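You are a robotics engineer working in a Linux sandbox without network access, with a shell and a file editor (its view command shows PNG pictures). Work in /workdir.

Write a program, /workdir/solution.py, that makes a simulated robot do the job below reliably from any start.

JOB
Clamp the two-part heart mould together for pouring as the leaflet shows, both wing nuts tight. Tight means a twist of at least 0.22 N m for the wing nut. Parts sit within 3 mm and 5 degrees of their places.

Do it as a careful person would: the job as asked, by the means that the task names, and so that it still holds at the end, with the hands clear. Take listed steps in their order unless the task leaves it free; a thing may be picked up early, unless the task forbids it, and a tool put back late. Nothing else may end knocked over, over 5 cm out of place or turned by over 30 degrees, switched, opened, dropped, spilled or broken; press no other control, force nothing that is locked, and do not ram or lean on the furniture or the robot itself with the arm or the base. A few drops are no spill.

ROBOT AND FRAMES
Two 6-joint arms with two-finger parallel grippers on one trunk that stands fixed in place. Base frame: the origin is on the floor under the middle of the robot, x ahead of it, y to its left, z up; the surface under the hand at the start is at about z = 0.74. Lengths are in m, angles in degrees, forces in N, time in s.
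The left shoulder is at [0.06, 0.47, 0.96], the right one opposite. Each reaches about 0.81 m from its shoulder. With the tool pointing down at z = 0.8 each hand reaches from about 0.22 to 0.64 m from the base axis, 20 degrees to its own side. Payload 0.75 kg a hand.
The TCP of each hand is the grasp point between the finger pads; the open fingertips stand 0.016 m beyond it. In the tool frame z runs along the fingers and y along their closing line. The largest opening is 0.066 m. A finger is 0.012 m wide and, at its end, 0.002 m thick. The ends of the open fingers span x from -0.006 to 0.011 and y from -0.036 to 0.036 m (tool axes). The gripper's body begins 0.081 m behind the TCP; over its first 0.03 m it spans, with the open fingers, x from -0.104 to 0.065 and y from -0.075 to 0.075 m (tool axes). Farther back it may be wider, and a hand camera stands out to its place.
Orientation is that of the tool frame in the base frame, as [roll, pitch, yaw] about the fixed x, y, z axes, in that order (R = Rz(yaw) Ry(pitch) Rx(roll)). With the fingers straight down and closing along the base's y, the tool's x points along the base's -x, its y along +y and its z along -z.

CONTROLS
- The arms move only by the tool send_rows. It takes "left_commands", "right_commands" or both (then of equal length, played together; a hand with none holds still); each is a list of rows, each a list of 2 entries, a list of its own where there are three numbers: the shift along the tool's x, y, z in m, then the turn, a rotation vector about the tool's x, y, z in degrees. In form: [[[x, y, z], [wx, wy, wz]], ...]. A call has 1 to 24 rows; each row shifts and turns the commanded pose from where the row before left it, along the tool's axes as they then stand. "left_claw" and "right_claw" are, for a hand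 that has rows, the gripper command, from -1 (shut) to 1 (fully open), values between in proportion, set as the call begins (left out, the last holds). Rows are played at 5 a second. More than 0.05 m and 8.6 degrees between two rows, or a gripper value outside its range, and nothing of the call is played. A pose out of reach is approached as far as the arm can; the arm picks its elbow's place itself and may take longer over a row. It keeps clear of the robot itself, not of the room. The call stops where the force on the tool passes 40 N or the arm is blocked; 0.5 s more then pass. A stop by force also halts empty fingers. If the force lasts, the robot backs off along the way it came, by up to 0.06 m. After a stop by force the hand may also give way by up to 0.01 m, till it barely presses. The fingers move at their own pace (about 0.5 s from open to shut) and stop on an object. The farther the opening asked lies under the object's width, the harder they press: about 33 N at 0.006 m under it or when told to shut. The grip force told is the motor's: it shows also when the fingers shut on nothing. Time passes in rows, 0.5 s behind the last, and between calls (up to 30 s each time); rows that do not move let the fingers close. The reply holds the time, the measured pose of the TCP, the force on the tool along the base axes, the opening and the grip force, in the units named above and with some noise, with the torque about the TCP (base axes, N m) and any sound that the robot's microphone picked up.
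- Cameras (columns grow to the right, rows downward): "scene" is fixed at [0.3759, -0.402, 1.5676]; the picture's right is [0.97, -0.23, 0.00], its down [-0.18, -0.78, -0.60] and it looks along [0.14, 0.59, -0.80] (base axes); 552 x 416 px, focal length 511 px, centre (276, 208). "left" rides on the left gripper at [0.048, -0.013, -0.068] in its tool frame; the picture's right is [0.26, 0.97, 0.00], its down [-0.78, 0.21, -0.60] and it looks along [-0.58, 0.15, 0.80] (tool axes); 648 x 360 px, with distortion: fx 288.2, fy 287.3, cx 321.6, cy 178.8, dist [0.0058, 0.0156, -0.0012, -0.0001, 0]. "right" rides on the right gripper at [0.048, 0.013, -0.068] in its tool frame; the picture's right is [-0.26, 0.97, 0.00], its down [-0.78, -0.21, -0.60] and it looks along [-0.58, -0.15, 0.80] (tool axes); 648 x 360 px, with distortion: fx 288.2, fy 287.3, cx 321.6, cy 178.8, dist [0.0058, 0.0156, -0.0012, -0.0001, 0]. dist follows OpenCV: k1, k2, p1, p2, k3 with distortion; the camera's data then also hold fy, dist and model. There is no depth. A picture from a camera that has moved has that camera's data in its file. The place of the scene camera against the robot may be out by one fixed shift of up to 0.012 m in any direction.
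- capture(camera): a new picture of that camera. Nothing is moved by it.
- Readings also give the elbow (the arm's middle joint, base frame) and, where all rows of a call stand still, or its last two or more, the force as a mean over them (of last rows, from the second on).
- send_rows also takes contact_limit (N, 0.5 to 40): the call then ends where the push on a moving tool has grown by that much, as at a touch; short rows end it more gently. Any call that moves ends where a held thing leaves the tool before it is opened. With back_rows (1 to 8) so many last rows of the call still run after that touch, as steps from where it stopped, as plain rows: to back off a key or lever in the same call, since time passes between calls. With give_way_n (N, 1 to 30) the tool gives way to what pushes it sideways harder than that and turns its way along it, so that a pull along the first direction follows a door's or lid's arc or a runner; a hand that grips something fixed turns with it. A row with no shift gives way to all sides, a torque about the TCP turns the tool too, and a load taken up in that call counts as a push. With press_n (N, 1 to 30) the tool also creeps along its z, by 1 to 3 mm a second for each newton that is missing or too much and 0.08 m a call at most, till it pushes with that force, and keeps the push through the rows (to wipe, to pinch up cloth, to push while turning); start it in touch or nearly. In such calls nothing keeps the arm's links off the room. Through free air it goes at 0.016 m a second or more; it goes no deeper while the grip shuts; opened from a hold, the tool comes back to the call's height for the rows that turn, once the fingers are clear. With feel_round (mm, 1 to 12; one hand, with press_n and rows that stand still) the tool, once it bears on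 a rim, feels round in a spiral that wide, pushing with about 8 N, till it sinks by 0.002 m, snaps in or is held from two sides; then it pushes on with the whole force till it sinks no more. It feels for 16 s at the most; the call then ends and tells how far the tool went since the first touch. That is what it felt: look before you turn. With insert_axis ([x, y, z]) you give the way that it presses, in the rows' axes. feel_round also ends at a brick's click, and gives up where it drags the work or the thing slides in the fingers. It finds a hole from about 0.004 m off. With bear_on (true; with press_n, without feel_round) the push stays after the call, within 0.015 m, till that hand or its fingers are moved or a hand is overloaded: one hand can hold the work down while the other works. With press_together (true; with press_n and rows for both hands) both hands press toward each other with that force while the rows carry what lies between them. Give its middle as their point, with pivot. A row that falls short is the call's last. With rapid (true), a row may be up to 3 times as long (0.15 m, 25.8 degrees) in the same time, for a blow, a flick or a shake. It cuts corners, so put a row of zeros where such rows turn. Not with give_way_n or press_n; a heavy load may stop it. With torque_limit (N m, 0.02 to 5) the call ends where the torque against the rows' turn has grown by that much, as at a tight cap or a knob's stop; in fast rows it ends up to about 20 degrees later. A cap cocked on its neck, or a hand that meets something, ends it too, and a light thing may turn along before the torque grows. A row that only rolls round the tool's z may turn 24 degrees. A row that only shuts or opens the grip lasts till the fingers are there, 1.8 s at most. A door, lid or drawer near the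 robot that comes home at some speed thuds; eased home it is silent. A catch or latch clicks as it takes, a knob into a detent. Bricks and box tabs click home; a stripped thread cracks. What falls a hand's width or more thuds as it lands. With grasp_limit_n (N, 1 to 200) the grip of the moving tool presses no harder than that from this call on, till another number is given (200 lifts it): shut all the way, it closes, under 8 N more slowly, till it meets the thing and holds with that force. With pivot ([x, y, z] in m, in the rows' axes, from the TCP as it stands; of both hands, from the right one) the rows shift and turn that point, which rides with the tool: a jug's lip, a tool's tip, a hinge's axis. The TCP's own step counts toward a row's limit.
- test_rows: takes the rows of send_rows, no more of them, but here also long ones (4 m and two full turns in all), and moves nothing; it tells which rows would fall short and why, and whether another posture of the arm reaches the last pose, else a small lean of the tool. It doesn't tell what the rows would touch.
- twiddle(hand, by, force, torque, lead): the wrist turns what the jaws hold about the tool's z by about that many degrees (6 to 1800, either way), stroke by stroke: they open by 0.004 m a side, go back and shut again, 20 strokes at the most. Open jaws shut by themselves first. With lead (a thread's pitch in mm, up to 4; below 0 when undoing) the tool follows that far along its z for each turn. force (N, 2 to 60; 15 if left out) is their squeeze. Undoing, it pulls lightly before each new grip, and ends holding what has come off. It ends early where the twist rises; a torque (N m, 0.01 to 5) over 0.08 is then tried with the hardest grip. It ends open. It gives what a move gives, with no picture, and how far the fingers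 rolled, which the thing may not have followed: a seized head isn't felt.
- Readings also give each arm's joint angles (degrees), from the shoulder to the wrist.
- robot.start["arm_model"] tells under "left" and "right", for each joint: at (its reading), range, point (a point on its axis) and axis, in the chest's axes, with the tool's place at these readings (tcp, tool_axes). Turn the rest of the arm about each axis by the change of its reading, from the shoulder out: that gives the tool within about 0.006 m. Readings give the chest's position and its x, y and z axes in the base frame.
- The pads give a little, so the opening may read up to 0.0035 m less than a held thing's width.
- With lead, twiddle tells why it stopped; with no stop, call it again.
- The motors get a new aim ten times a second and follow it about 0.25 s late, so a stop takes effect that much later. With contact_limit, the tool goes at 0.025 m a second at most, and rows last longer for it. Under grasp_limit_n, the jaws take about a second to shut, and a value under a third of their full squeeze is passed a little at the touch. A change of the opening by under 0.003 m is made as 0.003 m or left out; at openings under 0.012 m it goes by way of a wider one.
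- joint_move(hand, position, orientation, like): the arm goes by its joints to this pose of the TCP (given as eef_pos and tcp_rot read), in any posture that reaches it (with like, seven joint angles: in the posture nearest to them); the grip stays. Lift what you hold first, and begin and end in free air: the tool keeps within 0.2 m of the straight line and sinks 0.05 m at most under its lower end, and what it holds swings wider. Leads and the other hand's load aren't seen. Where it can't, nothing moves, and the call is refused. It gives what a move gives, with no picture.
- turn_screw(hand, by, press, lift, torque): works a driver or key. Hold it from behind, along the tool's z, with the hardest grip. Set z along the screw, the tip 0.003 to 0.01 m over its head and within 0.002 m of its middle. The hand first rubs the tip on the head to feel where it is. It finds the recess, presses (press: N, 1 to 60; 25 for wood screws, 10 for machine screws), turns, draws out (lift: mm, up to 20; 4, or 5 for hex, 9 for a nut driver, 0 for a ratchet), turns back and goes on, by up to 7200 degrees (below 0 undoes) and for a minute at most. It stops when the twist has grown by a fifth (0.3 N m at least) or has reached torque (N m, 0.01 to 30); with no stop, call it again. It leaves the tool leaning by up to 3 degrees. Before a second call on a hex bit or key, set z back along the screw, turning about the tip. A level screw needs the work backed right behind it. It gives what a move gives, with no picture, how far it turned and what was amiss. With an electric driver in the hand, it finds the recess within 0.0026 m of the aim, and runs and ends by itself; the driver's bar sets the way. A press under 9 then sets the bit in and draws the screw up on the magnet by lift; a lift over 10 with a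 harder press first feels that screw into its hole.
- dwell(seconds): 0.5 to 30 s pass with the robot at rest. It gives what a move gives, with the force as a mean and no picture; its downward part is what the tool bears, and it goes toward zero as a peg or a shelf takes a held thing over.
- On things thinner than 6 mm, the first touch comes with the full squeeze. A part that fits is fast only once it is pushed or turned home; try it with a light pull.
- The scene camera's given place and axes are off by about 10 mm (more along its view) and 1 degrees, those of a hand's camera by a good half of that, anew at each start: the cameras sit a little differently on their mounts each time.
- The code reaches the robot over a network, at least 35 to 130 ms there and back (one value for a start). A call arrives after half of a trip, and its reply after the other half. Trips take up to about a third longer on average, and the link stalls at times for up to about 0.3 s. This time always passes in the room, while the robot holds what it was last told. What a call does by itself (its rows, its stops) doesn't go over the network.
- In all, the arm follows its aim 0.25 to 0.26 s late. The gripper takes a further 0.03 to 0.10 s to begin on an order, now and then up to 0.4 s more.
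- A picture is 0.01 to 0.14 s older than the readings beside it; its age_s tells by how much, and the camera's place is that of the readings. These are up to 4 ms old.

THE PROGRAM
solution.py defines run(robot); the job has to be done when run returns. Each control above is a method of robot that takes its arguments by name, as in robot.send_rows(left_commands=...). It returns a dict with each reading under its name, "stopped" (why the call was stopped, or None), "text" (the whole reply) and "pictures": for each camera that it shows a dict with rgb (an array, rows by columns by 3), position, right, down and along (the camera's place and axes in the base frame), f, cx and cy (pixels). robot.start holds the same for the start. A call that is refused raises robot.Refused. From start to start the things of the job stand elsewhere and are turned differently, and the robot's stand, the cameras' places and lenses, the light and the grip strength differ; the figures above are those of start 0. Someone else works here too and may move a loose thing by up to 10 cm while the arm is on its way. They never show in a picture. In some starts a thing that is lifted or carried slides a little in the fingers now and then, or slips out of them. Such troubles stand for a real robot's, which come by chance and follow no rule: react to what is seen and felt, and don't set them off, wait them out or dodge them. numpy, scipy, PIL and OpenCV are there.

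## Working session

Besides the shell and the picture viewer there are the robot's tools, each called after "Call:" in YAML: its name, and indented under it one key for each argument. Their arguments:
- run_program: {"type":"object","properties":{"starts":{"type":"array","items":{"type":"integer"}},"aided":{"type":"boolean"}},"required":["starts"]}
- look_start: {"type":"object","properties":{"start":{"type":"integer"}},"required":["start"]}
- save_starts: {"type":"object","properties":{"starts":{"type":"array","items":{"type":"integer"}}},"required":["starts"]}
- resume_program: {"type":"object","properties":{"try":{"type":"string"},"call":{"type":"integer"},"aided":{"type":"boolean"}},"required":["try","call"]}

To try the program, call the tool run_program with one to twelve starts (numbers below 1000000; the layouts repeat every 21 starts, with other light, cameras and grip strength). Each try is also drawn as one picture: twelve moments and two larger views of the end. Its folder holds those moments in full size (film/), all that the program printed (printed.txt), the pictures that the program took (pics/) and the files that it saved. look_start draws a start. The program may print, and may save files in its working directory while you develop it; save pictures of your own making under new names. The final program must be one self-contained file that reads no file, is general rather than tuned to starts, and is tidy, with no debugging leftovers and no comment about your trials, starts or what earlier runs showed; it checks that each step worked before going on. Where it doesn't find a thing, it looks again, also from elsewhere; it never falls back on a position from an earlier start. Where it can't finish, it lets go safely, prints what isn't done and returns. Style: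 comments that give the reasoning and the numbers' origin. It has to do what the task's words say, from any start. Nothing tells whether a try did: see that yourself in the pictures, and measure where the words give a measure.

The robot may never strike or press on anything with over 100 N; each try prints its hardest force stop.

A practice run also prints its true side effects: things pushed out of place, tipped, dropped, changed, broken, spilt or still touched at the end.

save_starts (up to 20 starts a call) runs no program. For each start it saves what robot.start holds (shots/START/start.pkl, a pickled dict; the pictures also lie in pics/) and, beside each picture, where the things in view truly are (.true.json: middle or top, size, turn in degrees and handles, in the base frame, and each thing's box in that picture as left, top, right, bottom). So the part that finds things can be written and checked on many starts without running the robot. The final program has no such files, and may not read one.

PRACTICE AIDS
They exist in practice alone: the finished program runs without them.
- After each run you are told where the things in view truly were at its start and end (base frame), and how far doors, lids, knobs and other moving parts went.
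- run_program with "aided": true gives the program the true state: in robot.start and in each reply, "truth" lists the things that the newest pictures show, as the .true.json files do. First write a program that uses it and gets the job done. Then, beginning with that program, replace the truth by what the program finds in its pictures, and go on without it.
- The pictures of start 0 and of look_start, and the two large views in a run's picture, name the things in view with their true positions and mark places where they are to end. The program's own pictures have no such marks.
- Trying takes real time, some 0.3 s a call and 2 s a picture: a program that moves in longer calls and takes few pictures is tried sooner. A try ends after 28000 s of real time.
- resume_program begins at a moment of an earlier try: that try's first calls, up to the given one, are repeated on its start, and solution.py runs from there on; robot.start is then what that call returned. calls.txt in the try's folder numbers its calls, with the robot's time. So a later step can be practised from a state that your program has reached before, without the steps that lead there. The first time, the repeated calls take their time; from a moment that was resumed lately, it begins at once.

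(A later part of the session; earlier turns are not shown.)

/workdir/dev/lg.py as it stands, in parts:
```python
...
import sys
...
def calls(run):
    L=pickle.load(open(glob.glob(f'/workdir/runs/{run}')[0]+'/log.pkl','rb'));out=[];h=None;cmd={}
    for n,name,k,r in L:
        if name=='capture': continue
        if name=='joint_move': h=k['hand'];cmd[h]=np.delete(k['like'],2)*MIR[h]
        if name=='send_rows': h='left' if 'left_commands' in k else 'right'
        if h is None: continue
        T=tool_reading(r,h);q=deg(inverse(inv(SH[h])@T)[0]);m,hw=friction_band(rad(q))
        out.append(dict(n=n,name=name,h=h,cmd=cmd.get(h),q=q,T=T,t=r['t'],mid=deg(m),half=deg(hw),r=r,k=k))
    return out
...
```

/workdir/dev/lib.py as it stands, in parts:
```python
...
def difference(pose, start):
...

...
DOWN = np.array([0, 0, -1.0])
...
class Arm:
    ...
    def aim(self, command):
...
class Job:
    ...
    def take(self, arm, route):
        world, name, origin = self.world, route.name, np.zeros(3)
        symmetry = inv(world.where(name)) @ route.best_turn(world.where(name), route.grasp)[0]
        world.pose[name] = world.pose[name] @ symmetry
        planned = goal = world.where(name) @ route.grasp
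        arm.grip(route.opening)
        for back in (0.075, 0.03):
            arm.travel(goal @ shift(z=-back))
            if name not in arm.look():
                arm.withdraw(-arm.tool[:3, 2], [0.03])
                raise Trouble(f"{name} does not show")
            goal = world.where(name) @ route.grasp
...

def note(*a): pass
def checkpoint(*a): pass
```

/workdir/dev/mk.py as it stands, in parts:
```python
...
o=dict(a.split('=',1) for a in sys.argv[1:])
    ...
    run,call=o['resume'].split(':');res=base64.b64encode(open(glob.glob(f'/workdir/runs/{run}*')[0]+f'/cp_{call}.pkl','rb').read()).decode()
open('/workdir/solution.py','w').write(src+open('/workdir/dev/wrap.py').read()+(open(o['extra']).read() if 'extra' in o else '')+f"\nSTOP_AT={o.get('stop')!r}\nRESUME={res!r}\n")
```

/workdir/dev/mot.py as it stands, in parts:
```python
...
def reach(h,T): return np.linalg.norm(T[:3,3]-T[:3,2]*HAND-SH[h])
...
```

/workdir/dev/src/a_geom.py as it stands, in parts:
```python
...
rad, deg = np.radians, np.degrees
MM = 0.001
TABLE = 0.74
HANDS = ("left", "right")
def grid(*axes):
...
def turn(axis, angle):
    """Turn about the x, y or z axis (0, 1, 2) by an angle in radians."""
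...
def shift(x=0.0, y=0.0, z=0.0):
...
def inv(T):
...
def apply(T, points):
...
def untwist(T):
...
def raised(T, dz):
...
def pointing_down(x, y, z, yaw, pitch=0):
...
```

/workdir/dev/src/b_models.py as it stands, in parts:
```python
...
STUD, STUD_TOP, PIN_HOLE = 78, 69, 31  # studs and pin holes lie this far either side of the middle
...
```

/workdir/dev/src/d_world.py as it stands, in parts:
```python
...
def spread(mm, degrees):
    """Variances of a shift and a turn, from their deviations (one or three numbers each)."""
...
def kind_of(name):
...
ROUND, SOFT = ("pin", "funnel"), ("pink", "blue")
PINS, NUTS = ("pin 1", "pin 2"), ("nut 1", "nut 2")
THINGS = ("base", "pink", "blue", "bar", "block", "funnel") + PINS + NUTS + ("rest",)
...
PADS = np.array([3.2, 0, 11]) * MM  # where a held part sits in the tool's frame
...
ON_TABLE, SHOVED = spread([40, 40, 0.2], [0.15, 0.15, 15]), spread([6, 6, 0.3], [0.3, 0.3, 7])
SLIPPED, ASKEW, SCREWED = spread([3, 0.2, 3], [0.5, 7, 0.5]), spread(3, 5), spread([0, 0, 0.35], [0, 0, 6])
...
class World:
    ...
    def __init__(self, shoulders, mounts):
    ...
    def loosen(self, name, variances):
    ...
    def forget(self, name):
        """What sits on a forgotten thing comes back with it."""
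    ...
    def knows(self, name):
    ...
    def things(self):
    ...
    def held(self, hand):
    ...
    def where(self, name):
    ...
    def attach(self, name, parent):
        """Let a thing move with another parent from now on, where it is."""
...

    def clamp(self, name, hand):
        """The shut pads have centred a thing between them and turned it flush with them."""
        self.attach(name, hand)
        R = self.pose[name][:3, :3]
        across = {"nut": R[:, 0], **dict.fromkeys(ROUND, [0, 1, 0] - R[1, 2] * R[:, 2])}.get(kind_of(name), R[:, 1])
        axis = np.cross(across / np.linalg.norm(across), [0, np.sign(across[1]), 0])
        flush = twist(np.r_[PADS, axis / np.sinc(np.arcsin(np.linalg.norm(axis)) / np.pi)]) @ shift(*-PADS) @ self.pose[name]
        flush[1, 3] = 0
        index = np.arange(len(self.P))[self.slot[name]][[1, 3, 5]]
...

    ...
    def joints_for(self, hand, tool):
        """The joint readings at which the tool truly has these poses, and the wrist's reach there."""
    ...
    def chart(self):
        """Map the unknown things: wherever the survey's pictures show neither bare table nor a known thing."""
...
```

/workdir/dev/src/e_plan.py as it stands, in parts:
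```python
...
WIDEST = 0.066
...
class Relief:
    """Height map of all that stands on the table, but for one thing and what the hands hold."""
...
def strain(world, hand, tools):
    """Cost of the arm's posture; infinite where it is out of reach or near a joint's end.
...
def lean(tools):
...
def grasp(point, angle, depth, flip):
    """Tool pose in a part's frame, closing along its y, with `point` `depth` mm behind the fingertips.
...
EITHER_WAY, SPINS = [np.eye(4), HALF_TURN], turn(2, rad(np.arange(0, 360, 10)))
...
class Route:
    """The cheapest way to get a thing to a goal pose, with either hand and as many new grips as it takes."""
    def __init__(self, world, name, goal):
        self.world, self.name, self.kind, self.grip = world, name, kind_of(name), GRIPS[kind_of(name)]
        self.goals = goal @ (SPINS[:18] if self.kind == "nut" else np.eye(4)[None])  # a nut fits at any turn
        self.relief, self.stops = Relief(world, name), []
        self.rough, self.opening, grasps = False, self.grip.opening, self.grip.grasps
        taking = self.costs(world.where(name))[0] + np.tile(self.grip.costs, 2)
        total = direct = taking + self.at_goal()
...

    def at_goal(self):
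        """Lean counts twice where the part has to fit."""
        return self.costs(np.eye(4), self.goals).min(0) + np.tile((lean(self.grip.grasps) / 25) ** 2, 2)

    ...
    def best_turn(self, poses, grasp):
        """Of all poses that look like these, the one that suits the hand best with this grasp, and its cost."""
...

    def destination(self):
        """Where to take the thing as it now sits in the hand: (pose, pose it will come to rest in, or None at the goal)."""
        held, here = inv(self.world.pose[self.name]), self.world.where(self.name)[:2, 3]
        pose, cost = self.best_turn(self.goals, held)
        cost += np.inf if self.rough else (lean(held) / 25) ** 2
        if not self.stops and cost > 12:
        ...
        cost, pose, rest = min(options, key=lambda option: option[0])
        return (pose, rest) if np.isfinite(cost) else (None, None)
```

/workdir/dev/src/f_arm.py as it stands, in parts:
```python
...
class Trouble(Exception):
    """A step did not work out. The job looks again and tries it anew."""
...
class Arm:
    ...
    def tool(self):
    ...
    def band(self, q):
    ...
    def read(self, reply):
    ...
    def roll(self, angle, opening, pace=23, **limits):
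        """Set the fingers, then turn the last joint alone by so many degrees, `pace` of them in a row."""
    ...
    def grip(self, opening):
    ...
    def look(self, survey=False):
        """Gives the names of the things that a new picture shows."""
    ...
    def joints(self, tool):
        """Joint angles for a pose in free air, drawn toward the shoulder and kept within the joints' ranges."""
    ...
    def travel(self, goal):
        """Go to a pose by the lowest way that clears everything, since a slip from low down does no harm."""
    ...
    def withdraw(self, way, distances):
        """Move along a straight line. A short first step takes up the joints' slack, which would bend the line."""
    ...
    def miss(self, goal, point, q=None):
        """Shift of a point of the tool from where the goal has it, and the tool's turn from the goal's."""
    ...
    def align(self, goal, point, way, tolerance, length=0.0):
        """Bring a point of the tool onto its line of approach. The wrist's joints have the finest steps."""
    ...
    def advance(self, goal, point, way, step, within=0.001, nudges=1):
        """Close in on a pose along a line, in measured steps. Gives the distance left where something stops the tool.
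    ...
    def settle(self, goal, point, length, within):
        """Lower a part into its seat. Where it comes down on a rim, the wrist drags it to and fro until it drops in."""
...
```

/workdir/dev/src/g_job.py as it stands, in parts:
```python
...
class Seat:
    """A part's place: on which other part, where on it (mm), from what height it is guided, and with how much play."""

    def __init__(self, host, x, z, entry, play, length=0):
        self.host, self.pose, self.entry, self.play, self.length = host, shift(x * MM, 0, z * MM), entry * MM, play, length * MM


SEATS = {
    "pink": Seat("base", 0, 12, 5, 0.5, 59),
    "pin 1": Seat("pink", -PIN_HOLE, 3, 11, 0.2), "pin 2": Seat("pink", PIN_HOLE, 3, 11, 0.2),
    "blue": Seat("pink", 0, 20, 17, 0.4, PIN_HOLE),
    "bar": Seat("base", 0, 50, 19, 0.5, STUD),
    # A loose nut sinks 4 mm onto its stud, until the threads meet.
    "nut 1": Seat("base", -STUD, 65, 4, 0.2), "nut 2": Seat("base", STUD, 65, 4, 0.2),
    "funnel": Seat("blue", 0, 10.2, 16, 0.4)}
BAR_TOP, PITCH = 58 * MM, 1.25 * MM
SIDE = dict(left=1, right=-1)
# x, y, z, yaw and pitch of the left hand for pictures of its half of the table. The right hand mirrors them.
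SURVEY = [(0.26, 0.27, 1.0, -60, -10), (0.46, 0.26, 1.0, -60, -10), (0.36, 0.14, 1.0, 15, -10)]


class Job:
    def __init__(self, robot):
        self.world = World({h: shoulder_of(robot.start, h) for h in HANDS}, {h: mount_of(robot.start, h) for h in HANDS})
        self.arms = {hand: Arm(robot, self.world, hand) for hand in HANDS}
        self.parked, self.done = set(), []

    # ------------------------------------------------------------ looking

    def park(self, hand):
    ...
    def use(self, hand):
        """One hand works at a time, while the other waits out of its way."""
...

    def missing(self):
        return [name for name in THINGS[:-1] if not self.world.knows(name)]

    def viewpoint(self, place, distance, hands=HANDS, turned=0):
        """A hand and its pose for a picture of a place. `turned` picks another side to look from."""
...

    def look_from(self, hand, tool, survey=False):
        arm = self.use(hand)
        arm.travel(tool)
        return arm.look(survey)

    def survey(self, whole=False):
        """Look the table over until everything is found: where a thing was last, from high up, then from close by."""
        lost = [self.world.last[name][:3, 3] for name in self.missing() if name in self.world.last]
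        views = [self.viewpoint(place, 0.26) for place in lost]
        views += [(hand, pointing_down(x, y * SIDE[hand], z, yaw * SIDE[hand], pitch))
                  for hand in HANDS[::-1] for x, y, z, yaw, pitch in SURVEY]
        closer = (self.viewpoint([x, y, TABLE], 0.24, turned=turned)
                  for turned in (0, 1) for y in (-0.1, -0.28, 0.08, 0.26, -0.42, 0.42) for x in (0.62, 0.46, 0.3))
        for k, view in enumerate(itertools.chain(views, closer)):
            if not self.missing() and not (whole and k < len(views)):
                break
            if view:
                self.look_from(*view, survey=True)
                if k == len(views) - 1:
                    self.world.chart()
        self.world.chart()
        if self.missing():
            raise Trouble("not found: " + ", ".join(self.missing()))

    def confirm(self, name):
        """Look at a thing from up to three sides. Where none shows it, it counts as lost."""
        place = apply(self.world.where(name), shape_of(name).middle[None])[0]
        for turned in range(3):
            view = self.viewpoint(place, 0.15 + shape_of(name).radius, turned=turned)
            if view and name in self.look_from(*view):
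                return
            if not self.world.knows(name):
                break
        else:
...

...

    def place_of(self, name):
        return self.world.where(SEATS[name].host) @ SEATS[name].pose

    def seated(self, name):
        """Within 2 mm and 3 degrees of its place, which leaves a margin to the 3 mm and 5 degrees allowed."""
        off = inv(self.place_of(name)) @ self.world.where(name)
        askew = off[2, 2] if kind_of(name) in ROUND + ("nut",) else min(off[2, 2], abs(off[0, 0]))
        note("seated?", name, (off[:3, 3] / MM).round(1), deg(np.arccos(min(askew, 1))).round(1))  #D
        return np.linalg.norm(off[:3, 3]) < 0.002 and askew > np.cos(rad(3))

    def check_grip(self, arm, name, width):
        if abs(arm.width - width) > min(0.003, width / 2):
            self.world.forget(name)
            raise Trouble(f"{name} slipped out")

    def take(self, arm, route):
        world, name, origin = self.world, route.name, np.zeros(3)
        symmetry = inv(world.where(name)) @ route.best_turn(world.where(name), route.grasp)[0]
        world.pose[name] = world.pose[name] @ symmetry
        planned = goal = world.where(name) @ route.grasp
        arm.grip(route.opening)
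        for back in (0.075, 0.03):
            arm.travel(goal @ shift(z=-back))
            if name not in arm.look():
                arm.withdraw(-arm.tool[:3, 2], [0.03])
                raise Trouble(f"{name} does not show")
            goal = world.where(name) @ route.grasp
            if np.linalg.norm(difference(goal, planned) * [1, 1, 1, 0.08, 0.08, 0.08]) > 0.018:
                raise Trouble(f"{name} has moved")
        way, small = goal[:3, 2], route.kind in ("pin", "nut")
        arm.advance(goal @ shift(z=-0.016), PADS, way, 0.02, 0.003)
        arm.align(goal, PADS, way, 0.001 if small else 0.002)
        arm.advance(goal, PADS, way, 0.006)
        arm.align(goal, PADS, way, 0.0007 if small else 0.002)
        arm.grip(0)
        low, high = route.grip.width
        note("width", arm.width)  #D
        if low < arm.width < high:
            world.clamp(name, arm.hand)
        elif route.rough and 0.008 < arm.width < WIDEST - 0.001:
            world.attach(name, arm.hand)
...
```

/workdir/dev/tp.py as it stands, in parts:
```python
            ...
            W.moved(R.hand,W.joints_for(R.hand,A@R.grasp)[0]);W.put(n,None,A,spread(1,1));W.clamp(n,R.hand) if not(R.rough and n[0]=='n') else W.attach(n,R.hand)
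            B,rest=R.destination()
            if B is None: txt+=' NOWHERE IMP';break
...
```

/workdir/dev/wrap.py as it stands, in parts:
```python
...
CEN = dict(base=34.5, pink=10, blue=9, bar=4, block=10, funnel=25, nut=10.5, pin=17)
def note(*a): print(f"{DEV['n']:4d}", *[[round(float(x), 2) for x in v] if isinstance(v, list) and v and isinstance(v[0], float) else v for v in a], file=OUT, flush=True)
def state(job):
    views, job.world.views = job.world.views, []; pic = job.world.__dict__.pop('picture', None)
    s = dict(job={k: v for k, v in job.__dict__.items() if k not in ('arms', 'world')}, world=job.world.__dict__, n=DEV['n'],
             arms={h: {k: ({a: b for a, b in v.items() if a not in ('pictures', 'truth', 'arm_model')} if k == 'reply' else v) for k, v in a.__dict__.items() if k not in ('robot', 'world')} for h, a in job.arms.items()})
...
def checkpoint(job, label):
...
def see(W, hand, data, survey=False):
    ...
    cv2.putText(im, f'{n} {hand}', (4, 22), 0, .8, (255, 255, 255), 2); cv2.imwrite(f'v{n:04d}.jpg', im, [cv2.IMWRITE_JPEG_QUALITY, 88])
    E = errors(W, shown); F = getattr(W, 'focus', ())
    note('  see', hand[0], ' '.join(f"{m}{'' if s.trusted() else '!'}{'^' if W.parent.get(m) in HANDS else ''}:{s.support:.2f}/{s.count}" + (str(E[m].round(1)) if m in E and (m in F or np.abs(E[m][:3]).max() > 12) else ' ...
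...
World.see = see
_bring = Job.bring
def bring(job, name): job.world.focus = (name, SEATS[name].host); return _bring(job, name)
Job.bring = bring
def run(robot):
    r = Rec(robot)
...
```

```bash
cd /workdir/dev; sed -i 's/friction_band(rad(q))/friction_band(rad(q),0)/' lg.py
python3 - <<'E'
def sub(p,a,b,n=1):
    s=open(p).read();assert a in s,(p,a);open(p,'w').write(s.replace(a,b,n))
p='src/e_plan.py'
sub(p,'''        self.goals = goal @ (SPINS[:18] if self.kind == "nut" else np.eye(4)[None])  # a nut fits at any turn
        self.relief, self.stops = Relief(world, name), []
''','''        self.lead_to(goal)
        self.origin, self.tries = world.where(name), 0
''')
sub(p,'''    def at_goal(self):
''','''    def lead_to(self, goal):
        self.goals = goal @ (SPINS[:18] if self.kind == "nut" else np.eye(4)[None])  # a nut fits at any turn
        self.relief, self.stops = Relief(self.world, self.name), []

    def at_goal(self):
''')
sub(p,'''    def destination(self):
''','''    def destination(self, aside):
''')
sub(p,'''        cost += np.inf if self.rough else''','''        cost += np.inf if self.rough or aside else''')
sub(p,'''        return (pose, rest) if np.isfinite(cost) else (None, None)''','''        return (pose, rest) if np.isfinite(cost) else (self.origin, self.origin)''')
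sub('tp.py','R.destination()','R.destination(False)')
p='src/g_job.py'
s=open(p).read()
a=s.index('    def place_of(')
head=s[:a]
head=head.replace('''    def __init__(self, host, x, z, entry, play, length=0):
        self.host, self.pose, self.entry, self.play, self.length = host, shift(x * MM, 0, z * MM), entry * MM, play, length * MM
''','''    def __init__(self, layer, host, x, z, entry, play, length=0):
        self.layer, self.host, self.pose = layer, host, shift(x * MM, 0, z * MM)
        self.entry, self.play, self.length = entry * MM, play, length * MM
''')
head=head.replace('"pink": Seat("base"','"pink": Seat(0, "base"').replace('Seat("pink", -PIN','Seat(0, "pink", -PIN').replace('Seat("pink", PIN','Seat(0, "pink", PIN').replace('"blue": Seat("pink"','"blue": Seat(1, "pink"').replace('"bar": Seat("base"','"bar": Seat(2, "base"').replace('Seat("base", -STUD','Seat(3, "base", -STUD').replace('Seat("base", STUD','Seat(3, "base", STUD').replace('Seat("blue", 0, 10.2','Seat(4, "blue", 0, 10.2')
head=head.replace('''BAR_TOP, PITCH = 58 * MM, 1.25 * MM
''','''BAR_TOP, PITCH = 58 * MM, 1.25 * MM
ASTRIDE, CLEAR = 0.022, 0.052  # openings that pass round a nut's hub, and round its wings
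IDLE = 43  # degrees that the fingers turn, from astride the wings, until their edges meet them
# The last joint trails its command by 7 degrees for each N m, which measures a twist better than the torque reading.
SNUG, TIGHT = 1.5, 3.2  # about 0.2 and 0.45 N m
''')
head=head.replace('''        self.parked, self.done = set(), []
''','''        self.parked, self.done, self.route = set(), [], None
''')
a=head.index('    def missing(');b=head.index('    def viewpoint(')
head=head[:a]+head[b:]
a=head.index('    def look_from(');b=head.index('    def confirm(')
head=head[:a]+'''    def look_from(self, hand, tool, survey=False):
        arm = self.use(hand)
        arm.travel(tool)
        if not self.world.held(hand):
            arm.grip(WIDEST)
        return arm.look(survey)

    def survey(self, needed, whole=False):
        """Look the table over until these things are found: where one was last, from high up, then from close by."""
        world = self.world

        def missing():
            return [name for name in needed if not world.knows(name)]

        if not missing():
            return
        views = [self.viewpoint(T[:3, 3], 0.26) for name, T in world.last.items() if name not in world.pose]
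        views += [(hand, pointing_down(x, y * SIDE[hand], z, yaw * SIDE[hand], pitch))
                  for hand in HANDS[::-1] for x, y, z, yaw, pitch in SURVEY]
        closer = (self.viewpoint([x, y, TABLE], 0.24, turned=turned)
                  for turned in (0, 1) for y in (-0.1, -0.28, 0.08, 0.26, -0.42, 0.42) for x in (0.62, 0.46, 0.3))
        for k, view in enumerate(itertools.chain(views, closer)):
            if not missing() and not (whole and k < len(views)):
                break
            if view:
                self.look_from(*view, survey=True)
                if k == len(views) - 1:
                    world.chart()
        world.chart()
        if missing():
            raise Unfinished("can't find " + ", ".join(missing()))

'''+head[b:]
head=head.replace('''class Job:
''','''class Unfinished(Exception):
    """The job can't be finished."""


class Job:
''')
tail='''    def place_of(self, name):
        return self.world.where(SEATS[name].host) @ SEATS[name].pose

    def placed(self, name):
        """Within 2 mm and 3 degrees of its place, which leaves a margin to the 3 mm and 5 degrees allowed."""
        if not self.world.knows(name) or self.world.parent[name] != SEATS[name].host:
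            return False
        off = inv(SEATS[name].pose) @ self.world.pose[name]
        askew = off[2, 2] if kind_of(name) in ROUND + ("nut",) else min(off[2, 2], abs(off[0, 0]))
        if name in NUTS:  # the thread will right a loose nut, and take it lower
            return np.linalg.norm(off[:2, 3]) < 0.002 and -0.009 < off[2, 3] < 0.0025 and askew > np.cos(rad(9))
        return np.linalg.norm(off[:3, 3]) < 0.002 and askew > np.cos(rad(3))

    def check_grip(self, arm, name, width):
        if abs(arm.width - width) > min(0.003, width / 2):
            self.world.forget(name)
            raise Trouble(f"{name} slipped out")

    def take(self, arm, route):
        world, name = self.world, route.name
        symmetry = inv(world.where(name)) @ route.best_turn(world.where(name), route.grasp)[0]
        world.turn_round(name, symmetry)
        planned = goal = world.where(name) @ route.grasp
        arm.grip(route.opening)
        for back in (0.075, 0.03):
            arm.travel(goal @ shift(z=-back))
            if name not in arm.look():
                raise Trouble(f"{name} does not show")
            goal = world.where(name) @ route.grasp
            if np.linalg.norm(difference(goal, planned) * [1, 1, 1, 0.08, 0.08, 0.08]) > 0.018:
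                raise Trouble(f"{name} has moved")
        way, small = goal[:3, 2], route.kind in ("pin", "nut", "funnel")
        arm.advance(goal @ shift(z=-0.016), PADS, way, 0.02, 0.003)
        arm.align(goal, PADS, way, 0.0012 if small else 0.002)
        arm.advance(goal, PADS, way, 0.006)
        arm.align(goal, PADS, way, 0.0009 if small else 0.002)
        arm.grip(0)
        low, high = route.grip.width
        note("width", arm.width)  #D
        route.origin = world.where(name)
        if low < arm.width < high:
            world.clamp(name, arm.hand)
        elif route.rough and 0.008 < arm.width < WIDEST - 0.001:
            world.attach(name, arm.hand)
            world.loosen(name, ASKEW)
        else:
            world.loosen(name, SHOVED)
            self.let_go(arm, route.opening)
            raise Trouble(f"missed {name}")
        route.width = arm.width
        arm.withdraw(-DOWN, [0.003, 0.016, 0.04] if route.kind == "pin" else [0.004, 0.035])

    def let_go(self, arm, opening):
        arm.grip(opening)
        arm.withdraw(-arm.tool[:3, 2], [0.004, 0.025, 0.06])

    def inspect(self, arm, route):
        """A picture tells how the part sits in the fingers now, and where its place is."""
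        self.check_grip(arm, route.name, route.width)
        arm.look()
        self.check_grip(arm, route.name, route.width)

    def set_down(self, arm, route, pose, rest):
        """Leave a part on the table, for a better grip or for the other hand."""
        world, name = self.world, route.name
        arm.travel(raised(pose @ inv(world.pose[name]), 0.035))
        self.inspect(arm, route)
        goal, point = pose @ inv(world.pose[name]), world.pose[name][:3, 3]
        arm.advance(raised(goal, 0.008), point, DOWN, 0.015, 0.003)
        arm.advance(goal, point, DOWN, 0.004, 0.0005)
        world.put(name, None, shift(*np.r_[arm.miss(goal, point)[:2], 0]) @ rest, SHOVED / 4)
        self.let_go(arm, route.opening)
        arm.look()

    def insert(self, arm, route, pose):
        world, name, seat = self.world, route.name, SEATS[route.name]
        turned = seat.pose @ inv(self.place_of(name)) @ pose
        underside = np.outer([-1, 1], [seat.length, 0, 0])

        def target():
            if not world.knows(seat.host):
                raise Trouble(f"{seat.host} is not where it was")
            return world.where(seat.host) @ turned @ inv(world.pose[name]), world.pose[name][:3, 3]

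        arm.travel(raised(target()[0], max(seat.entry, STUD_TOP * MM + TABLE - pose[2, 3] if seat.length else 0) + 0.025))
        self.inspect(arm, route)
        for _ in range(3):
            goal, point = target()
            arm.advance(raised(goal, seat.entry + 0.009), point, DOWN, 0.02, 0.003)
            self.inspect(arm, route)
            goal, point = target()
            arm.advance(raised(goal, seat.entry + 0.003), point, DOWN, 0.004, 0.0015)
            arm.align(goal, point, DOWN, 0.0007, seat.length)
            left = arm.settle(goal, point, seat.length, min(0.3 * seat.entry, 0.003))
            # A long part that lands on one end turns in the fingers, so the tool's height alone may deceive.
            self.inspect(arm, route)
            goal, point = target()
            proud = apply(inv(self.place_of(name)) @ world.where(name), underside)[:, 2].max()
            note("left", round(left / MM, 1), "proud", round(proud / MM, 1))  #D
            if proud < min(0.55 * seat.entry, 0.004):
                break
            arm.withdraw(-DOWN, [0.003, seat.entry + 0.016 - arm.miss(goal, point)[2]])
        else:
            raise Trouble(f"{name} does not go in")
        spin = 8 if route.kind == "nut" else 0.5
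        world.put(name, seat.host, turned if route.kind == "nut" else seat.pose, spread([seat.play, seat.play, 0.2], [0.4, 0.4, spin]))
        self.let_go(arm, route.opening)
        if name not in arm.look():
            self.confirm(name)
        note("placed?", name, self.placed(name), untwist(inv(seat.pose) @ world.pose[name]) / [MM, MM, MM, *rad([1, 1, 1])])  #D

    def pick(self, name):
        self.route = route = Route(self.world, name, self.place_of(name))
        note("route", name, route.hand, round(route.cost, 1), route.rough, (route.grasp[:3, 3] / MM).round(), lean(route.grasp).round())  #D
        if not np.isfinite(route.cost):
            raise Trouble(f"{name} is out of reach")
        arm = self.use(route.hand)
        if SEATS[name].length and route.direct:
            # A slab in the hand hides its place, so the empty hand looks at it first, from the posture it will have there.
            arm.travel(raised(route.best_turn(route.goals, route.grasp)[0] @ route.grasp, 0.085))
            arm.look()
        self.take(arm, route)
        self.inspect(arm, route)

    def carrying(self):
        return self.route is not None and self.world.held(self.route.hand) is not None

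    def put(self, aside=False):
        """Take the part in the hand to its seat, or a step on the way there. After two failures it gets a new grip."""
        route, arm = self.route, self.use(self.route.hand)
        if route.tries and self.world.knows(SEATS[route.name].host):
            route.lead_to(self.place_of(route.name))
        route.tries += 1
        pose, rest = route.destination(aside or route.tries > 2)
        note("destination", pose[:3, 3].round(3), rest is None)  #D
        if rest is None:
            self.insert(arm, route, pose)
        else:
            self.set_down(arm, route, pose, rest)

    # ------------------------------------------------------------ turning the nuts

    def station(self, name):
        """The hand that turns a nut, and its pose on the base with the last joint at zero.

        That joint's axis runs through the middle of the wings, and the fingertips stay 6.5 mm over
        the bar, or more where the hand has to lean for the reach.
        """
        world, options = self.world, []
        side, slant = rad(grid(np.arange(0, 360, 15), np.arange(0, 21, 2))).T
        tools = self.place_of(name) @ shift(z=10 * MM) @ turn(2, side) @ turn(1, np.pi - slant) @ shift(z=-(6 + 7 * np.sin(slant)) * MM)
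        for hand in HANDS:
            unrolled = tools @ turn(2, -world.joints_for(hand, tools)[0][:, 5])
            cost = strain(world, hand, unrolled) + (deg(slant) / 8) ** 2 + 0.5 * (hand in self.parked)
            options.append((cost.min(), hand, inv(world.where("base")) @ unrolled[cost.argmin()]))
        cost, hand, station = min(options, key=lambda option: option[0])
        note("station", name, hand, round(cost, 1), lean(station).round())  #D
        if not np.isfinite(cost):
            raise Unfinished(f"{name} can't be reached on its stud")
        return hand, station

    def screw(self, name, gap=-np.inf, lag=SNUG):
        """Run a nut down until it is `gap` over the bar or resists with that `lag` of the last joint.

        The fingers don't grip it, as the hand can't keep to its axis: astride the hub, they push
        the wings round with their edges, half a turn at a stroke.
        """
        world, (hand, station) = self.world, self.station(name)
        arm, unseen = self.use(hand), 0

        def astride():
            wings = (inv(station) @ world.pose[name])[:2, 0]
            start = (deg(np.arctan2(wings[1], wings[0])) + 165) % 180 - 165
            return start, world.where("base") @ station @ turn(2, rad(start))

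        arm.grip(CLEAR)
        arm.travel(astride()[1] @ shift(z=-0.04))
        if name not in arm.look() or not self.placed(name):
            raise Trouble(f"{name} is not on its stud")
        goal = astride()[1]
        arm.advance(goal, np.zeros(3), goal[:3, 2], 0.012, 0.002)
        # While the hand rolls, the other joints creep to the middle of their friction bands.
        trim = rad([0, 0.12, 0.1, 0, 0, 0])
        for _ in range(28):
            start, goal = astride()
            q = arm.joints(goal)
            command = q + arm.band(q)[0] + trim
            arm.aim(command)
            trim[:5] = np.clip(trim + 0.3 * (q - arm.q), -rad(0.6), rad(0.6))[:5]
            unseen = 0 if name in arm.look() else unseen + 1
            if unseen > 3 or not self.placed(name):
                raise Trouble(f"{name} is not on its stud")
            way = min((world.pose[name][2, 3] - BAR_TOP - gap) / PITCH * 360, 180, 165 - IDLE - start)
            note("stroke", round(start), "gap", round((world.pose[name][2, 3] - BAR_TOP) / MM, 2), arm.miss(goal, np.zeros(3))[:3] / MM)  #D
            if way < 40:
                break
            resists = self.stroke(arm, command, start + IDLE + way, lag, world.pose[name][2, 3] - BAR_TOP < 0.0025)
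            turned = max(deg(arm.q[5]) - start - IDLE, 0)
            world.pose[name] = raised(world.pose[name], -PITCH * turned / 360) @ turn(2, -rad(turned))
            world.loosen(name, SCREWED)
            if resists:
                arm.aim(np.r_[command[:5], arm.q[5] - rad(12)])
                break
            arm.aim(np.r_[command[:5], arm.q[5] - rad(8)]) if arm.reply["stopped"] else None
            arm.grip(CLEAR)
        else:
            raise Trouble(f"{name} does not go down")
        self.let_go(arm, CLEAR)

    def stroke(self, arm, command, end, lag, slowly):
        """One push of the wings. Gives whether they came to resist with that lag."""
        ran = arm.roll(end - deg(arm.command[5]), ASTRIDE, 8 if slowly else 23, torque_limit=0.2)
        note("  rolled", ran, deg(arm.q[5]).round(1), deg(arm.command[5] - arm.q[5]).round(1), arm.width, arm.reply[arm.hand + "_ft_torque"])  #D
        if ran or "left the tool" in arm.reply["stopped"]:  # that stop comes from a wing sliding off a finger
            return False
        # The twist grows by some 0.014 N m a degree, so the rest is done in small steps.
        angle, idle = deg(arm.q[5]), 0
        while angle < 163 and idle < 4:
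            angle += 6
            arm.aim(np.r_[command[:5], rad(angle)])
            trail = angle - deg(arm.q[5])
            note("  step", round(angle), round(trail, 1), arm.width, arm.reply[arm.hand + "_ft_torque"])  #D
            if trail > lag:
                return True
            idle += trail < 1.1
        return False

    # ------------------------------------------------------------ the steps

    def due(self, name):
        """The part to work on for a step: an earlier one that has come out, if nothing covers it yet."""
        top = max([seat.layer for other, seat in SEATS.items() if self.placed(other)], default=0)
        return next(other for other, seat in SEATS.items() if other == name or seat.layer >= top and not self.placed(other))

    def recover(self, name):
        """Get the working hand clear, and find out where the part is now."""
        for hand in set(HANDS) - self.parked:
            arm = self.arms[hand]
            arm.withdraw(-DOWN if self.world.held(hand) else -arm.tool[:3, 2], [0.004, 0.03])
        if self.world.knows(name) and not self.carrying():
            self.confirm(name)

    def step(self, name, **turning):
        """Fit a part, and turn it if it's a nut. After any trouble, look again and go on from what shows."""
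        world, troubled = self.world, None
        for _ in range(14):
            try:
                part, troubled = troubled, None
                if part:
                    self.recover(part)
                self.survey(["base"])
                world.watched = part = self.due(name)
                self.survey([SEATS[part].host, part])
                if self.carrying():
                    self.put(aside=self.route.name != part)
                elif not self.placed(part):
                    troubled = part
                    self.pick(part)
                    self.put()
                else:
                    troubled = part
                    return turning and self.screw(name, **turning)
                troubled = None
            except Trouble as trouble:
                note("TROUBLE", trouble)  #D
                troubled = troubled or part * self.carrying()
        raise Unfinished(f"{name} can't be fitted")

    def run(self):
        steps = [("survey", lambda: self.survey(THINGS[:-1], whole=True))]
        steps += [(name, lambda name=name: self.step(name)) for name in ("pink", *PINS, "blue", "bar")]
        steps += [("nut 1", lambda: self.step("nut 1")), ("run 1", lambda: self.step("nut 1", gap=0.6 * MM)),
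                  ("nut 2", lambda: self.step("nut 2")), ("run 2", lambda: self.step("nut 2", lag=SNUG)),
                  ("tight 1", lambda: self.step("nut 1", lag=TIGHT)), ("tight 2", lambda: self.step("nut 2", lag=TIGHT)),
                  ("funnel", lambda: self.step("funnel"))]
        for label, step in steps:
            if label not in self.done:
                checkpoint(self, label)  #D
                step()
                self.done.append(label)
        for hand in HANDS:
            self.park(hand)
'''
open(p,'w').write(head+tail)
p='src/d_world.py'
sub(p,'''    def clamp(self, name, hand):
''','''    def turn_round(self, name, symmetry):
        """Describe a thing by another of its like poses. What sits on it stays where it is."""
        riders = [other for other in self.things() if self.parent[other] == name]
        for rider in riders:
            self.attach(rider, None)
        self.pose[name] = self.pose[name] @ symmetry
        for rider in riders:
            self.attach(rider, name)

    def clamp(self, name, hand):
''')
s=open('wrap.py').read()
s=s.replace('''_bring = Job.bring
def bring(job, name): job.world.focus = (name, SEATS[name].host); return _bring(job, name)
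Job.bring = bring
''','').replace("F = getattr(W, 'focus', ())","F = (W.watched, SEATS[W.watched].host) if W.watched else ()")
s=s.replace("s = dict(job={k: v for k, v in job.__dict__.items() if k not in ('arms', 'world')}","s = dict(job={k: (None if k == 'route' else v) for k, v in job.__dict__.items() if k not in ('arms', 'world')}")
open('wrap.py','w').write(s)
E
```

```text
(no output)
```

```bash
cd /workdir/dev; python3 - <<'E'
def sub(p,a,b,n=1):
    s=open(p).read();assert a in s,(p,a);open(p,'w').write(s.replace(a,b,n))
p='src/d_world.py';s=open(p).read();a=s.index('    def turn_round');b=s.index('    def clamp(');open(p,'w').write(s[:a]+s[b:])
p='src/g_job.py'
sub(p,"world.turn_round(name, symmetry)","world.pose[name] = world.pose[name] @ symmetry")
s=open(p).read();a=s.index('        world, troubled = self.world, None');b=s.index('    def run(self)')
s=s[:a]+'''        suspect = None
        for _ in range(14):
            part = None
            try:
                if suspect:
                    self.recover(suspect)
                self.survey(["base"])
                part = self.world.watched = self.due(name)
                self.survey([SEATS[part].host, part])
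                if self.placed(part) and not self.carrying():
                    return turning and self.screw(name, **turning)
                if not self.carrying():
                    self.pick(part)
                self.put(aside=self.route.name != part)
                suspect = None
            except Trouble as trouble:
                note("TROUBLE", trouble)  #D
                suspect = part
        raise Unfinished(f"{name} can't be fitted")

'''+s[b:]
s=s.replace('''            arm.aim(np.r_[command[:5], arm.q[5] - rad(8)]) if arm.reply["stopped"] else None
            arm.grip(CLEAR)
''','''            arm.grip(CLEAR)
''').replace('''            if resists:
                arm.aim(np.r_[command[:5], arm.q[5] - rad(12)])
                break
''','''            if not np.allclose(arm.command[:5], command[:5]) or resists:  # a stop has cleared the command
                arm.aim(np.r_[command[:5], arm.q[5] - rad(10)])
            if resists:
                break
''')
open(p,'w').write(s)
# dev limit on troubles
s=open('wrap.py').read()
s=s.replace("def note(*a): print(","def note(*a):\n    _note(*a)\n    if a and a[0]=='TROUBLE':\n        DEV['tr']=DEV.get('tr',0)+1\n        if DEV['tr']>MAXTR: raise KeyboardInterrupt\n    if DEV['n']>MAXN and a[0]!='END': raise KeyboardInterrupt\ndef _note(*a): print(")
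open('wrap.py','w').write(s)
s=open('mk.py').read()
s=s.replace('''RESUME={res!r}\\n")''','''RESUME={res!r}\\nMAXTR={o.get('tr',4)}\\nMAXN={o.get('n',1400)}\\n")''')
open('mk.py','w').write(s)
E
./mk.py "stop=nut 1" tr=3 n=600; python3 -c "import ast;ast.parse(open('/workdir/solution.py').read())"; python3 -m pyflakes lib.py 2>/dev/null | head; tail -4 ../solution.py
```

```text
STOP_AT='nut 1'
RESUME=None
MAXTR=3
MAXN=600
```

```bash
cd /workdir/dev; ./mk.py tr=4 n=1100
```

```text
(no output)
```

Call:
run_program:
  starts: [10,6,5,9]
  aided: true

```text
start 10: the program ran to its end; ended at 321 s after 340 calls; force stops 0; side effects: none; picture: runs/032_start10/film.png
truly, at the start (base frame, m): clamp base middle [0.335, 0.02, 0.774], turned 94.0 degrees; pink mould half middle [0.392, 0.24, 0.75], turned 77.0 degrees; core pin middle [0.563, -0.148, 0.765], turned -86.0 degrees; core pin middle [0.566, -0.188, 0.765], turned -86.0 degrees; blue mould half middle [0.561, 0.213, 0.749], turned -141.0 degrees; clamp bar middle [0.541, 0.026, 0.756], turned -116.0 degrees; pouring funnel middle [0.665, -0.174, 0.765], turned -120.0 degrees; wing nut middle [0.463, -0.233, 0.748], turned 49.0 degrees; wing nut middle [0.376, -0.15, 0.748], turned 73.0 degrees; parts block middle [0.566, -0.193, 0.75], turned -86.0 degrees; clamp bar rest middle [0.541, 0.026, 0.746], turned -116.0 degrees; cottage ridge beam middle [0.514, 0.41, 0.746], turned -90.0 degrees
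truly, at the end (base frame, m): clamp base middle [0.335, 0.021, 0.774], turned 94.0 degrees; pink mould half middle [0.335, 0.021, 0.762], turned -86.0 degrees; core pin middle [0.338, -0.01, 0.772], turned -63.0 degrees; core pin middle [0.333, 0.052, 0.772], turned -41.0 degrees; blue mould half middle [0.337, 0.02, 0.781], turned 94.0 degrees; clamp bar middle [0.335, 0.022, 0.796], turned -86.0 degrees; pouring funnel middle [0.665, -0.174, 0.765], turned -120.0 degrees; wing nut middle [0.463, -0.233, 0.748], turned 49.0 degrees; wing nut middle [0.333, -0.223, 0.75], turned -40.0 degrees; parts block middle [0.569, -0.191, 0.75], turned -87.0 degrees; clamp bar rest middle [0.54, 0.027, 0.746], turned -117.0 degrees

start 6: the program ran to its end; ended at 426 s after 423 calls; force stops 0; side effects: none; picture: runs/032_start6/film.png
truly, at the start (base frame, m): clamp base middle [0.408, -0.009, 0.774], turned -117.0 degrees; pink mould half middle [0.388, 0.301, 0.75], turned 177.0 degrees; core pin middle [0.572, -0.135, 0.765], turned -91.0 degrees; core pin middle [0.572, -0.175, 0.765], turned -91.0 degrees; blue mould half middle [0.528, 0.208, 0.749], turned 13.0 degrees; clamp bar middle [0.585, 0.039, 0.756], turned -60.0 degrees; pouring funnel middle [0.651, -0.238, 0.765], turned -10.0 degrees; wing nut middle [0.466, -0.212, 0.748], turned 143.0 degrees; wing nut middle [0.441, -0.268, 0.748], turned 30.0 degrees; parts block middle [0.572, -0.18, 0.75], turned -91.0 degrees; clamp bar rest middle [0.585, 0.039, 0.746], turned -60.0 degrees
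truly, at the end (base frame, m): clamp base middle [0.408, -0.009, 0.774], turned -117.0 degrees; pink mould half middle [0.408, -0.009, 0.762], turned -117.0 degrees; blue mould half middle [0.408, -0.008, 0.781], turned -118.0 degrees; clamp bar middle [0.409, -0.009, 0.794], turned -117.0 degrees; pouring funnel middle [0.651, -0.238, 0.765], turned -10.0 degrees; wing nut middle [0.38, -0.221, 0.748], turned 80.0 degrees; parts block middle [0.573, -0.18, 0.75], turned -91.0 degrees; clamp bar rest middle [0.585, 0.039, 0.746], turned -61.0 degrees; cottage ridge beam middle [0.514, 0.41, 0.746], turned -90.0 degrees; cottage roof slab middle [0.514, 0.483, 0.754], turned 90.0 degrees; cottage roof slab middle [0.514, 0.562, 0.754], turned -90.0 degrees; heart mould leaflet middle [0.812, 0.012, 0.873], turned -89.0 degrees

start 5: the program ran to its end; ended at 533 s after 472 calls; force stops 0; side effects: none; picture: runs/032_start5/film.png
truly, at the start (base frame, m): clamp base middle [0.404, 0.005, 0.774], turned 32.0 degrees; pink mould half middle [0.317, 0.217, 0.75], turned 80.0 degrees; core pin middle [0.562, -0.143, 0.765], turned -102.0 degrees; core pin middle [0.554, -0.183, 0.765], turned -102.0 degrees; blue mould half middle [0.446, 0.295, 0.749], turned 67.0 degrees; clamp bar middle [0.594, 0.045, 0.756], turned -93.0 degrees; pouring funnel middle [0.289, -0.246, 0.765], turned 37.0 degrees; wing nut middle [0.635, -0.105, 0.748], turned 95.0 degrees; wing nut middle [0.57, -0.324, 0.748], turned 21.0 degrees; parts block middle [0.553, -0.188, 0.75], turned -102.0 degrees; clamp bar rest middle [0.594, 0.045, 0.746], turned -93.0 degrees
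truly, at the end (base frame, m): clamp base middle [0.404, 0.005, 0.774], turned 32.0 degrees; pink mould half middle [0.404, 0.005, 0.762], turned -147.0 degrees; blue mould half middle [0.403, 0.006, 0.781], turned -148.0 degrees; clamp bar middle [0.404, 0.006, 0.796], turned -148.0 degrees; pouring funnel middle [0.289, -0.246, 0.765], turned 37.0 degrees; wing nut middle [0.461, -0.176, 0.748], turned -140.0 degrees; wing nut middle [0.57, -0.324, 0.748], turned 21.0 degrees; parts block middle [0.553, -0.187, 0.75], turned -102.0 degrees; clamp bar rest middle [0.594, 0.044, 0.746], turned -93.0 degrees; heart mould leaflet middle [0.784, -0.025, 0.873], turned -94.0 degrees; cottage ridge beam middle [0.514, 0.41, 0.746], turned -90.0 degrees; cottage roof slab middle [0.514, 0.483, 0.754], turned 90.0 degrees

start 9: the program ran to its end; ended at 217 s after 192 calls; force stops 0; side effects: none; picture: runs/032_start9/film.png
truly, at the start (base frame, m): clamp base middle [0.366, -0.091, 0.774], turned 55.0 degrees; pink mould half middle [0.451, 0.281, 0.75], turned 9.0 degrees; core pin middle [0.584, -0.073, 0.765], turned -93.0 degrees; core pin middle [0.582, -0.113, 0.765], turned -93.0 degrees; blue mould half middle [0.622, 0.274, 0.749], turned -175.0 degrees; clamp bar middle [0.533, 0.12, 0.756], turned -88.0 degrees; pouring funnel middle [0.511, -0.255, 0.765], turned 106.0 degrees; wing nut middle [0.369, 0.172, 0.748], turned 20.0 degrees; wing nut middle [0.506, -0.022, 0.748], turned -4.0 degrees; clamp bar rest middle [0.533, 0.12, 0.746], turned -88.0 degrees; parts block middle [0.582, -0.118, 0.75], turned -93.0 degrees
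truly, at the end (base frame, m): clamp base middle [0.366, -0.091, 0.774], turned 55.0 degrees; pink mould half middle [0.367, -0.092, 0.762], turned 55.0 degrees; core pin middle [0.584, -0.073, 0.765], turned -93.0 degrees; core pin middle [0.582, -0.113, 0.765], turned -93.0 degrees; blue mould half middle [0.622, 0.274, 0.749], turned -175.0 degrees; clamp bar middle [0.533, 0.12, 0.756], turned -88.0 degrees; pouring funnel middle [0.511, -0.255, 0.765], turned 106.0 degrees; wing nut middle [0.369, 0.172, 0.748], turned 20.0 degrees; wing nut middle [0.506, -0.022, 0.748], turned -4.0 degrees; parts block middle [0.582, -0.118, 0.75], turned -93.0 degrees; heart mould leaflet middle [0.814, 0.006, 0.873], turned -91.0 degrees; clamp bar rest middle [0.533, 0.12, 0.746], turned -88.0 degrees; cottage ridge beam middle [0.514, 0.46, 0.746], turned -90.0 degrees; cottage roof slab middle [0.514, 0.533, 0.754], turned 90.0 degrees; cottage roof slab middle [0.514, 0.612, 0.754], turned -90.0 degrees
```

```bash
cd /workdir/runs; cat > ../dev/sm.sh <<'E'
#!/bin/bash
# summary of runs
for d in /workdir/runs/$1_start*; do echo "## $(basename $d)"; grep -E "=====|TROUBLE|STOP|REFUSED|left |placed\?|route|END|upset|Error|station|destination.*False|TEXT" $d/out.txt | grep -v "  see" | cut -c1-${2:-150}; done
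E
chmod +x ../dev/sm.sh; ../dev/sm.sh 032
```

```text
## 032_start10
   0 ===== survey t=0 real=0
  20 ===== pink t=22.3 real=33
  20 route pink left 0.0 False [ 3.  0. 24.] 0.0
  56 left 1.4 proud 1.6
  62 placed? pink True [ 0.27 -0.59  0.18  0.07 -0.04 -0.06]
  62 ===== pin 1 t=58.6 real=95
  62 route pin 1 right 1.0 False [-0. -0. 40.] 15.0
  97 left -0.0 proud 0.2
 103 placed? pin 1 True [ 0.01  0.   -0.   -0.05  0.08  0.01]
 103 ===== pin 2 t=93.4 real=145
 103 route pin 2 right 0.9 False [-0. -0. 40.] 15.0
 145 left 8.5 proud 8.6
 161 left 1.1 proud 1.2
 167 placed? pin 2 True [ 0.09  0.11 -0.   -0.22  0.18 -0.  ]
 167 ===== blue t=142.4 real=225
 167 route blue left 0.5 False [ 5.  0. 23.] 5.0
 184 STOP stopped (left hand): the held thing left the tool; the commanded pose is now the measured one
 184 TROUBLE blue slipped out
 190 route blue left 0.7 False [ 6.  0. 23.] 10.0
 208 REFUSED it found no way there; nothing moved [-31.43  51.59  58.59  11.11  65.04 109.23] {'hand': 'left', 'position': [0.3354359855303061, 0.0150
 212   upset blue
 226 left 1.0 proud 1.3
 232 placed? blue True [-0.3  -0.79  0.11  0.03 -0.02 -0.25]
 232 ===== bar t=208.2 real=318
 232 route bar right 5.7 False [50.  0. 18.] 25.0
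 270 left 2.3 proud 3.0
 276 placed? bar True [0.26 0.37 0.06 0.01 0.24 0.02]
 276 ===== nut 1 t=249.1 real=390
 276 route nut 1 right 7.3 False [ 0. 11. 19.] 55.0
 280   upset nut 1
 292 destination [ 0.33 -0.22  0.74] False
 306 route nut 1 right 0.0 False [ 0.  3. 26.] 0.0
 309 TROUBLE nut 1 does not show
 315 route nut 1 right 0.0 False [ 0. -3. 26.] 0.0
 319 TROUBLE nut 1 does not show
 325 route nut 1 right 0.0 False [ 0. -3. 26.] 0.0
 329 TROUBLE nut 1 does not show
 335 route nut 1 right 0.0 False [ 0. -3. 26.] 0.0
 339 TROUBLE nut 1 does not show
 339 END t=320.6 real=479
## 032_start5
   0 ===== survey t=0 real=0
 109 ===== pink t=132.7 real=166
 109 route pink left 4.2 False [ 5.  0. 24.] 5.0
 147 left 0.6 proud 1.7
 153 placed? pink True [-0.33 -0.38  0.23  0.11  0.35  0.2 ]
 153 ===== pin 1 t=176.7 real=231
 153 route pin 1 right 1.1 False [-0. -0. 40.] 15.0
 188 left 0.9 proud 0.9
 199 placed? pin 1 True [ 0.02  0.06 -0.01 -0.14  0.03 -0.  ]
 199 ===== pin 2 t=219.3 real=286
 199 route pin 2 right 1.7 False [ 1. -0. 40.] 20.0
 231 left 0.5 proud 0.1
 237 placed? pin 2 True [-0.05  0.05 -0.03 -0.12 -0.11  0.  ]
 237 ===== blue t=252.0 real=327
 237 route blue left 3.8 False [ 3.  0. 22.] 0.0
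 253 destination [0.28 0.04 0.74] False
 268 route blue right 0.8 False [ 6.  0. 23.] 10.0
 308 left 0.5 proud 0.7
 314 placed? blue True [-0.08  1.23  0.11 -0.21  0.02 -0.02]
 314 ===== bar t=324.5 real=436
 314 route bar left 15.2 True [88.  3. 15.] 36.0
 330   upset bar
 330 destination [0.3  0.04 0.74] False
 347 route bar right 0.9 False [ 6.  0. 18.] 10.0
 385 left 2.2 proud 2.4
 391 placed? bar True [ 0.1   0.45  0.14  0.    0.55 -0.07]
 391 ===== nut 1 t=399.3 real=555
 391 route nut 1 right 11.3 True [-3.  8.  2.] 124.0
 407 destination [ 0.47 -0.19  0.75] False
 408 REFUSED it found no way there; nothing moved [  34.9    54.91   54.85  -16.18   37.46 -151.59] {'hand': 'right', 'position': [0.47227327116836504
 408 REFUSED it found no way there; nothing moved [  34.9    54.91   54.85  -16.18   37.46 -151.59] {'hand': 'right', 'position': [0.5615298468705265,
 414   upset nut 1
 425 route nut 1 right 7.5 False [ 0. 11. 19.] 55.0
 430 TROUBLE nut 1 does not show
 436 route nut 1 right 7.5 False [ 0. 11. 19.] 55.0
 440 TROUBLE nut 1 does not show
 446 route nut 1 right 7.5 False [ 0. 11. 19.] 55.0
 450 TROUBLE nut 1 does not show
 456 route nut 1 right 7.5 False [ 0. 11. 19.] 55.0
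 460 TROUBLE nut 1 does not show
 466 route nut 1 right 7.5 False [ 0. 11. 19.] 55.0
 470 TROUBLE nut 1 does not show
 470 END t=532.7 real=727
## 032_start6
   0 ===== survey t=0 real=0
  35 ===== pink t=44.2 real=57
  35 route pink left 2.4 False [ 7.  0. 23.] 15.0
  87   upset pink
  87 left 3.8 proud 7.9
 112   upset pink
 112 left 5.3 proud 8.3
 141   upset pink
 141 left 4.6 proud 7.8
 143 TROUBLE pink does not go in
 180 left 2.0 proud 2.4
 186 placed? pink True [-0.12  0.45  0.27 -0.01  0.08 -0.25]
 186 ===== pin 1 t=167.7 real=278
 186 route pin 1 right 1.7 False [ 1. -0. 40.] 20.0
 222 left -0.3 proud -0.1
 228 placed? pin 1 True [-0.   -0.05  0.01  0.1  -0.01  0.  ]
 228 ===== pin 2 t=204.9 real=326
 228 route pin 2 right 1.6 False [-0. -0. 40.] 15.0
 259 left 0.7 proud 0.3
 265 placed? pin 2 True [ 0.04 -0.02  0.03  0.04  0.09  0.  ]
 265 ===== blue t=235.1 real=367
 265 route blue left 2.5 False [ 7.  0. 22.] 15.0
 284 REFUSED it found no way there; nothing moved [-35.73  39.58  83.55  19.03  45.05 118.82] {'hand': 'left', 'position': [0.4110782619913218, -0.013
 285 REFUSED it found no way there; nothing moved [-42.81  45.38  61.93   3.59  63.56   2.74] {'hand': 'left', 'position': [0.4110782619913218, -0.013
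 310 left 1.1 proud 1.2
 316 placed? blue True [ 0.53 -0.06  0.18  0.05 -0.1   0.03]
 316 ===== bar t=283.9 real=443
 316 route bar left 4.7 False [50.  0. 18.] 25.0
 352 left 1.6 proud 1.3
 358 placed? bar True [ 0.01 -0.43  0.06  0.04 -0.17 -0.06]
 358 ===== nut 1 t=321.0 real=510
 358 route nut 1 right 10.2 False [ 0. 11. 18.] 90.0
 375 destination [ 0.36 -0.22  0.75] False
 388 route nut 1 right 7.3 False [ 0. 11. 19.] 55.0
 391 TROUBLE nut 1 does not show
 397   upset nut 1
 397 route nut 1 right 7.2 False [ 0. 11. 19.] 55.0
 401 TROUBLE nut 1 does not show
 407 route nut 1 right 7.2 False [ 0. 11. 19.] 55.0
 411 TROUBLE nut 1 does not show
 417 route nut 1 right 7.2 False [ 0. 11. 19.] 55.0
 421 TROUBLE nut 1 does not show
 421 END t=426.0 real=644
## 032_start9
   0 ===== survey t=0 real=0
   7   upset pin 2
  56 ===== pink t=71.4 real=89
  56 route pink left 3.0 False [ 3.  0. 24.] 0.0
  71 destination [ 0.28 -0.    0.74] False
  86 route pink right 0.0 False [ 3.  0. 24.] 0.0
 121 left 1.0 proud 2.3
 127 placed? pink True [-0.37 -0.39  0.19  0.05 -0.06  0.08]
 127 ===== pin 1 t=133.8 real=185
 127 route pin 1 right 1.1 False [ 6.  0. 38.] 15.0
 131   upset pin 1
 134 TROUBLE pin 1 does not show
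 146   upset pin 1
 146 route pin 1 right 0.9 False [ 6.  0. 38.] 15.0
 150 TROUBLE pin 1 does not show
 159   upset pin 1
 159 route pin 1 right 1.5 False [ 7.  0. 38.] 20.0
 163 TROUBLE pin 1 does not show
 172 route pin 1 right 1.5 False [ 7.  0. 38.] 20.0
 176 TROUBLE pin 1 does not show
 185 route pin 1 right 1.5 False [ 7.  0. 38.] 20.0
 189   upset pin 1
 192 TROUBLE pin 1 does not show
 192 END t=216.4 real=276
```

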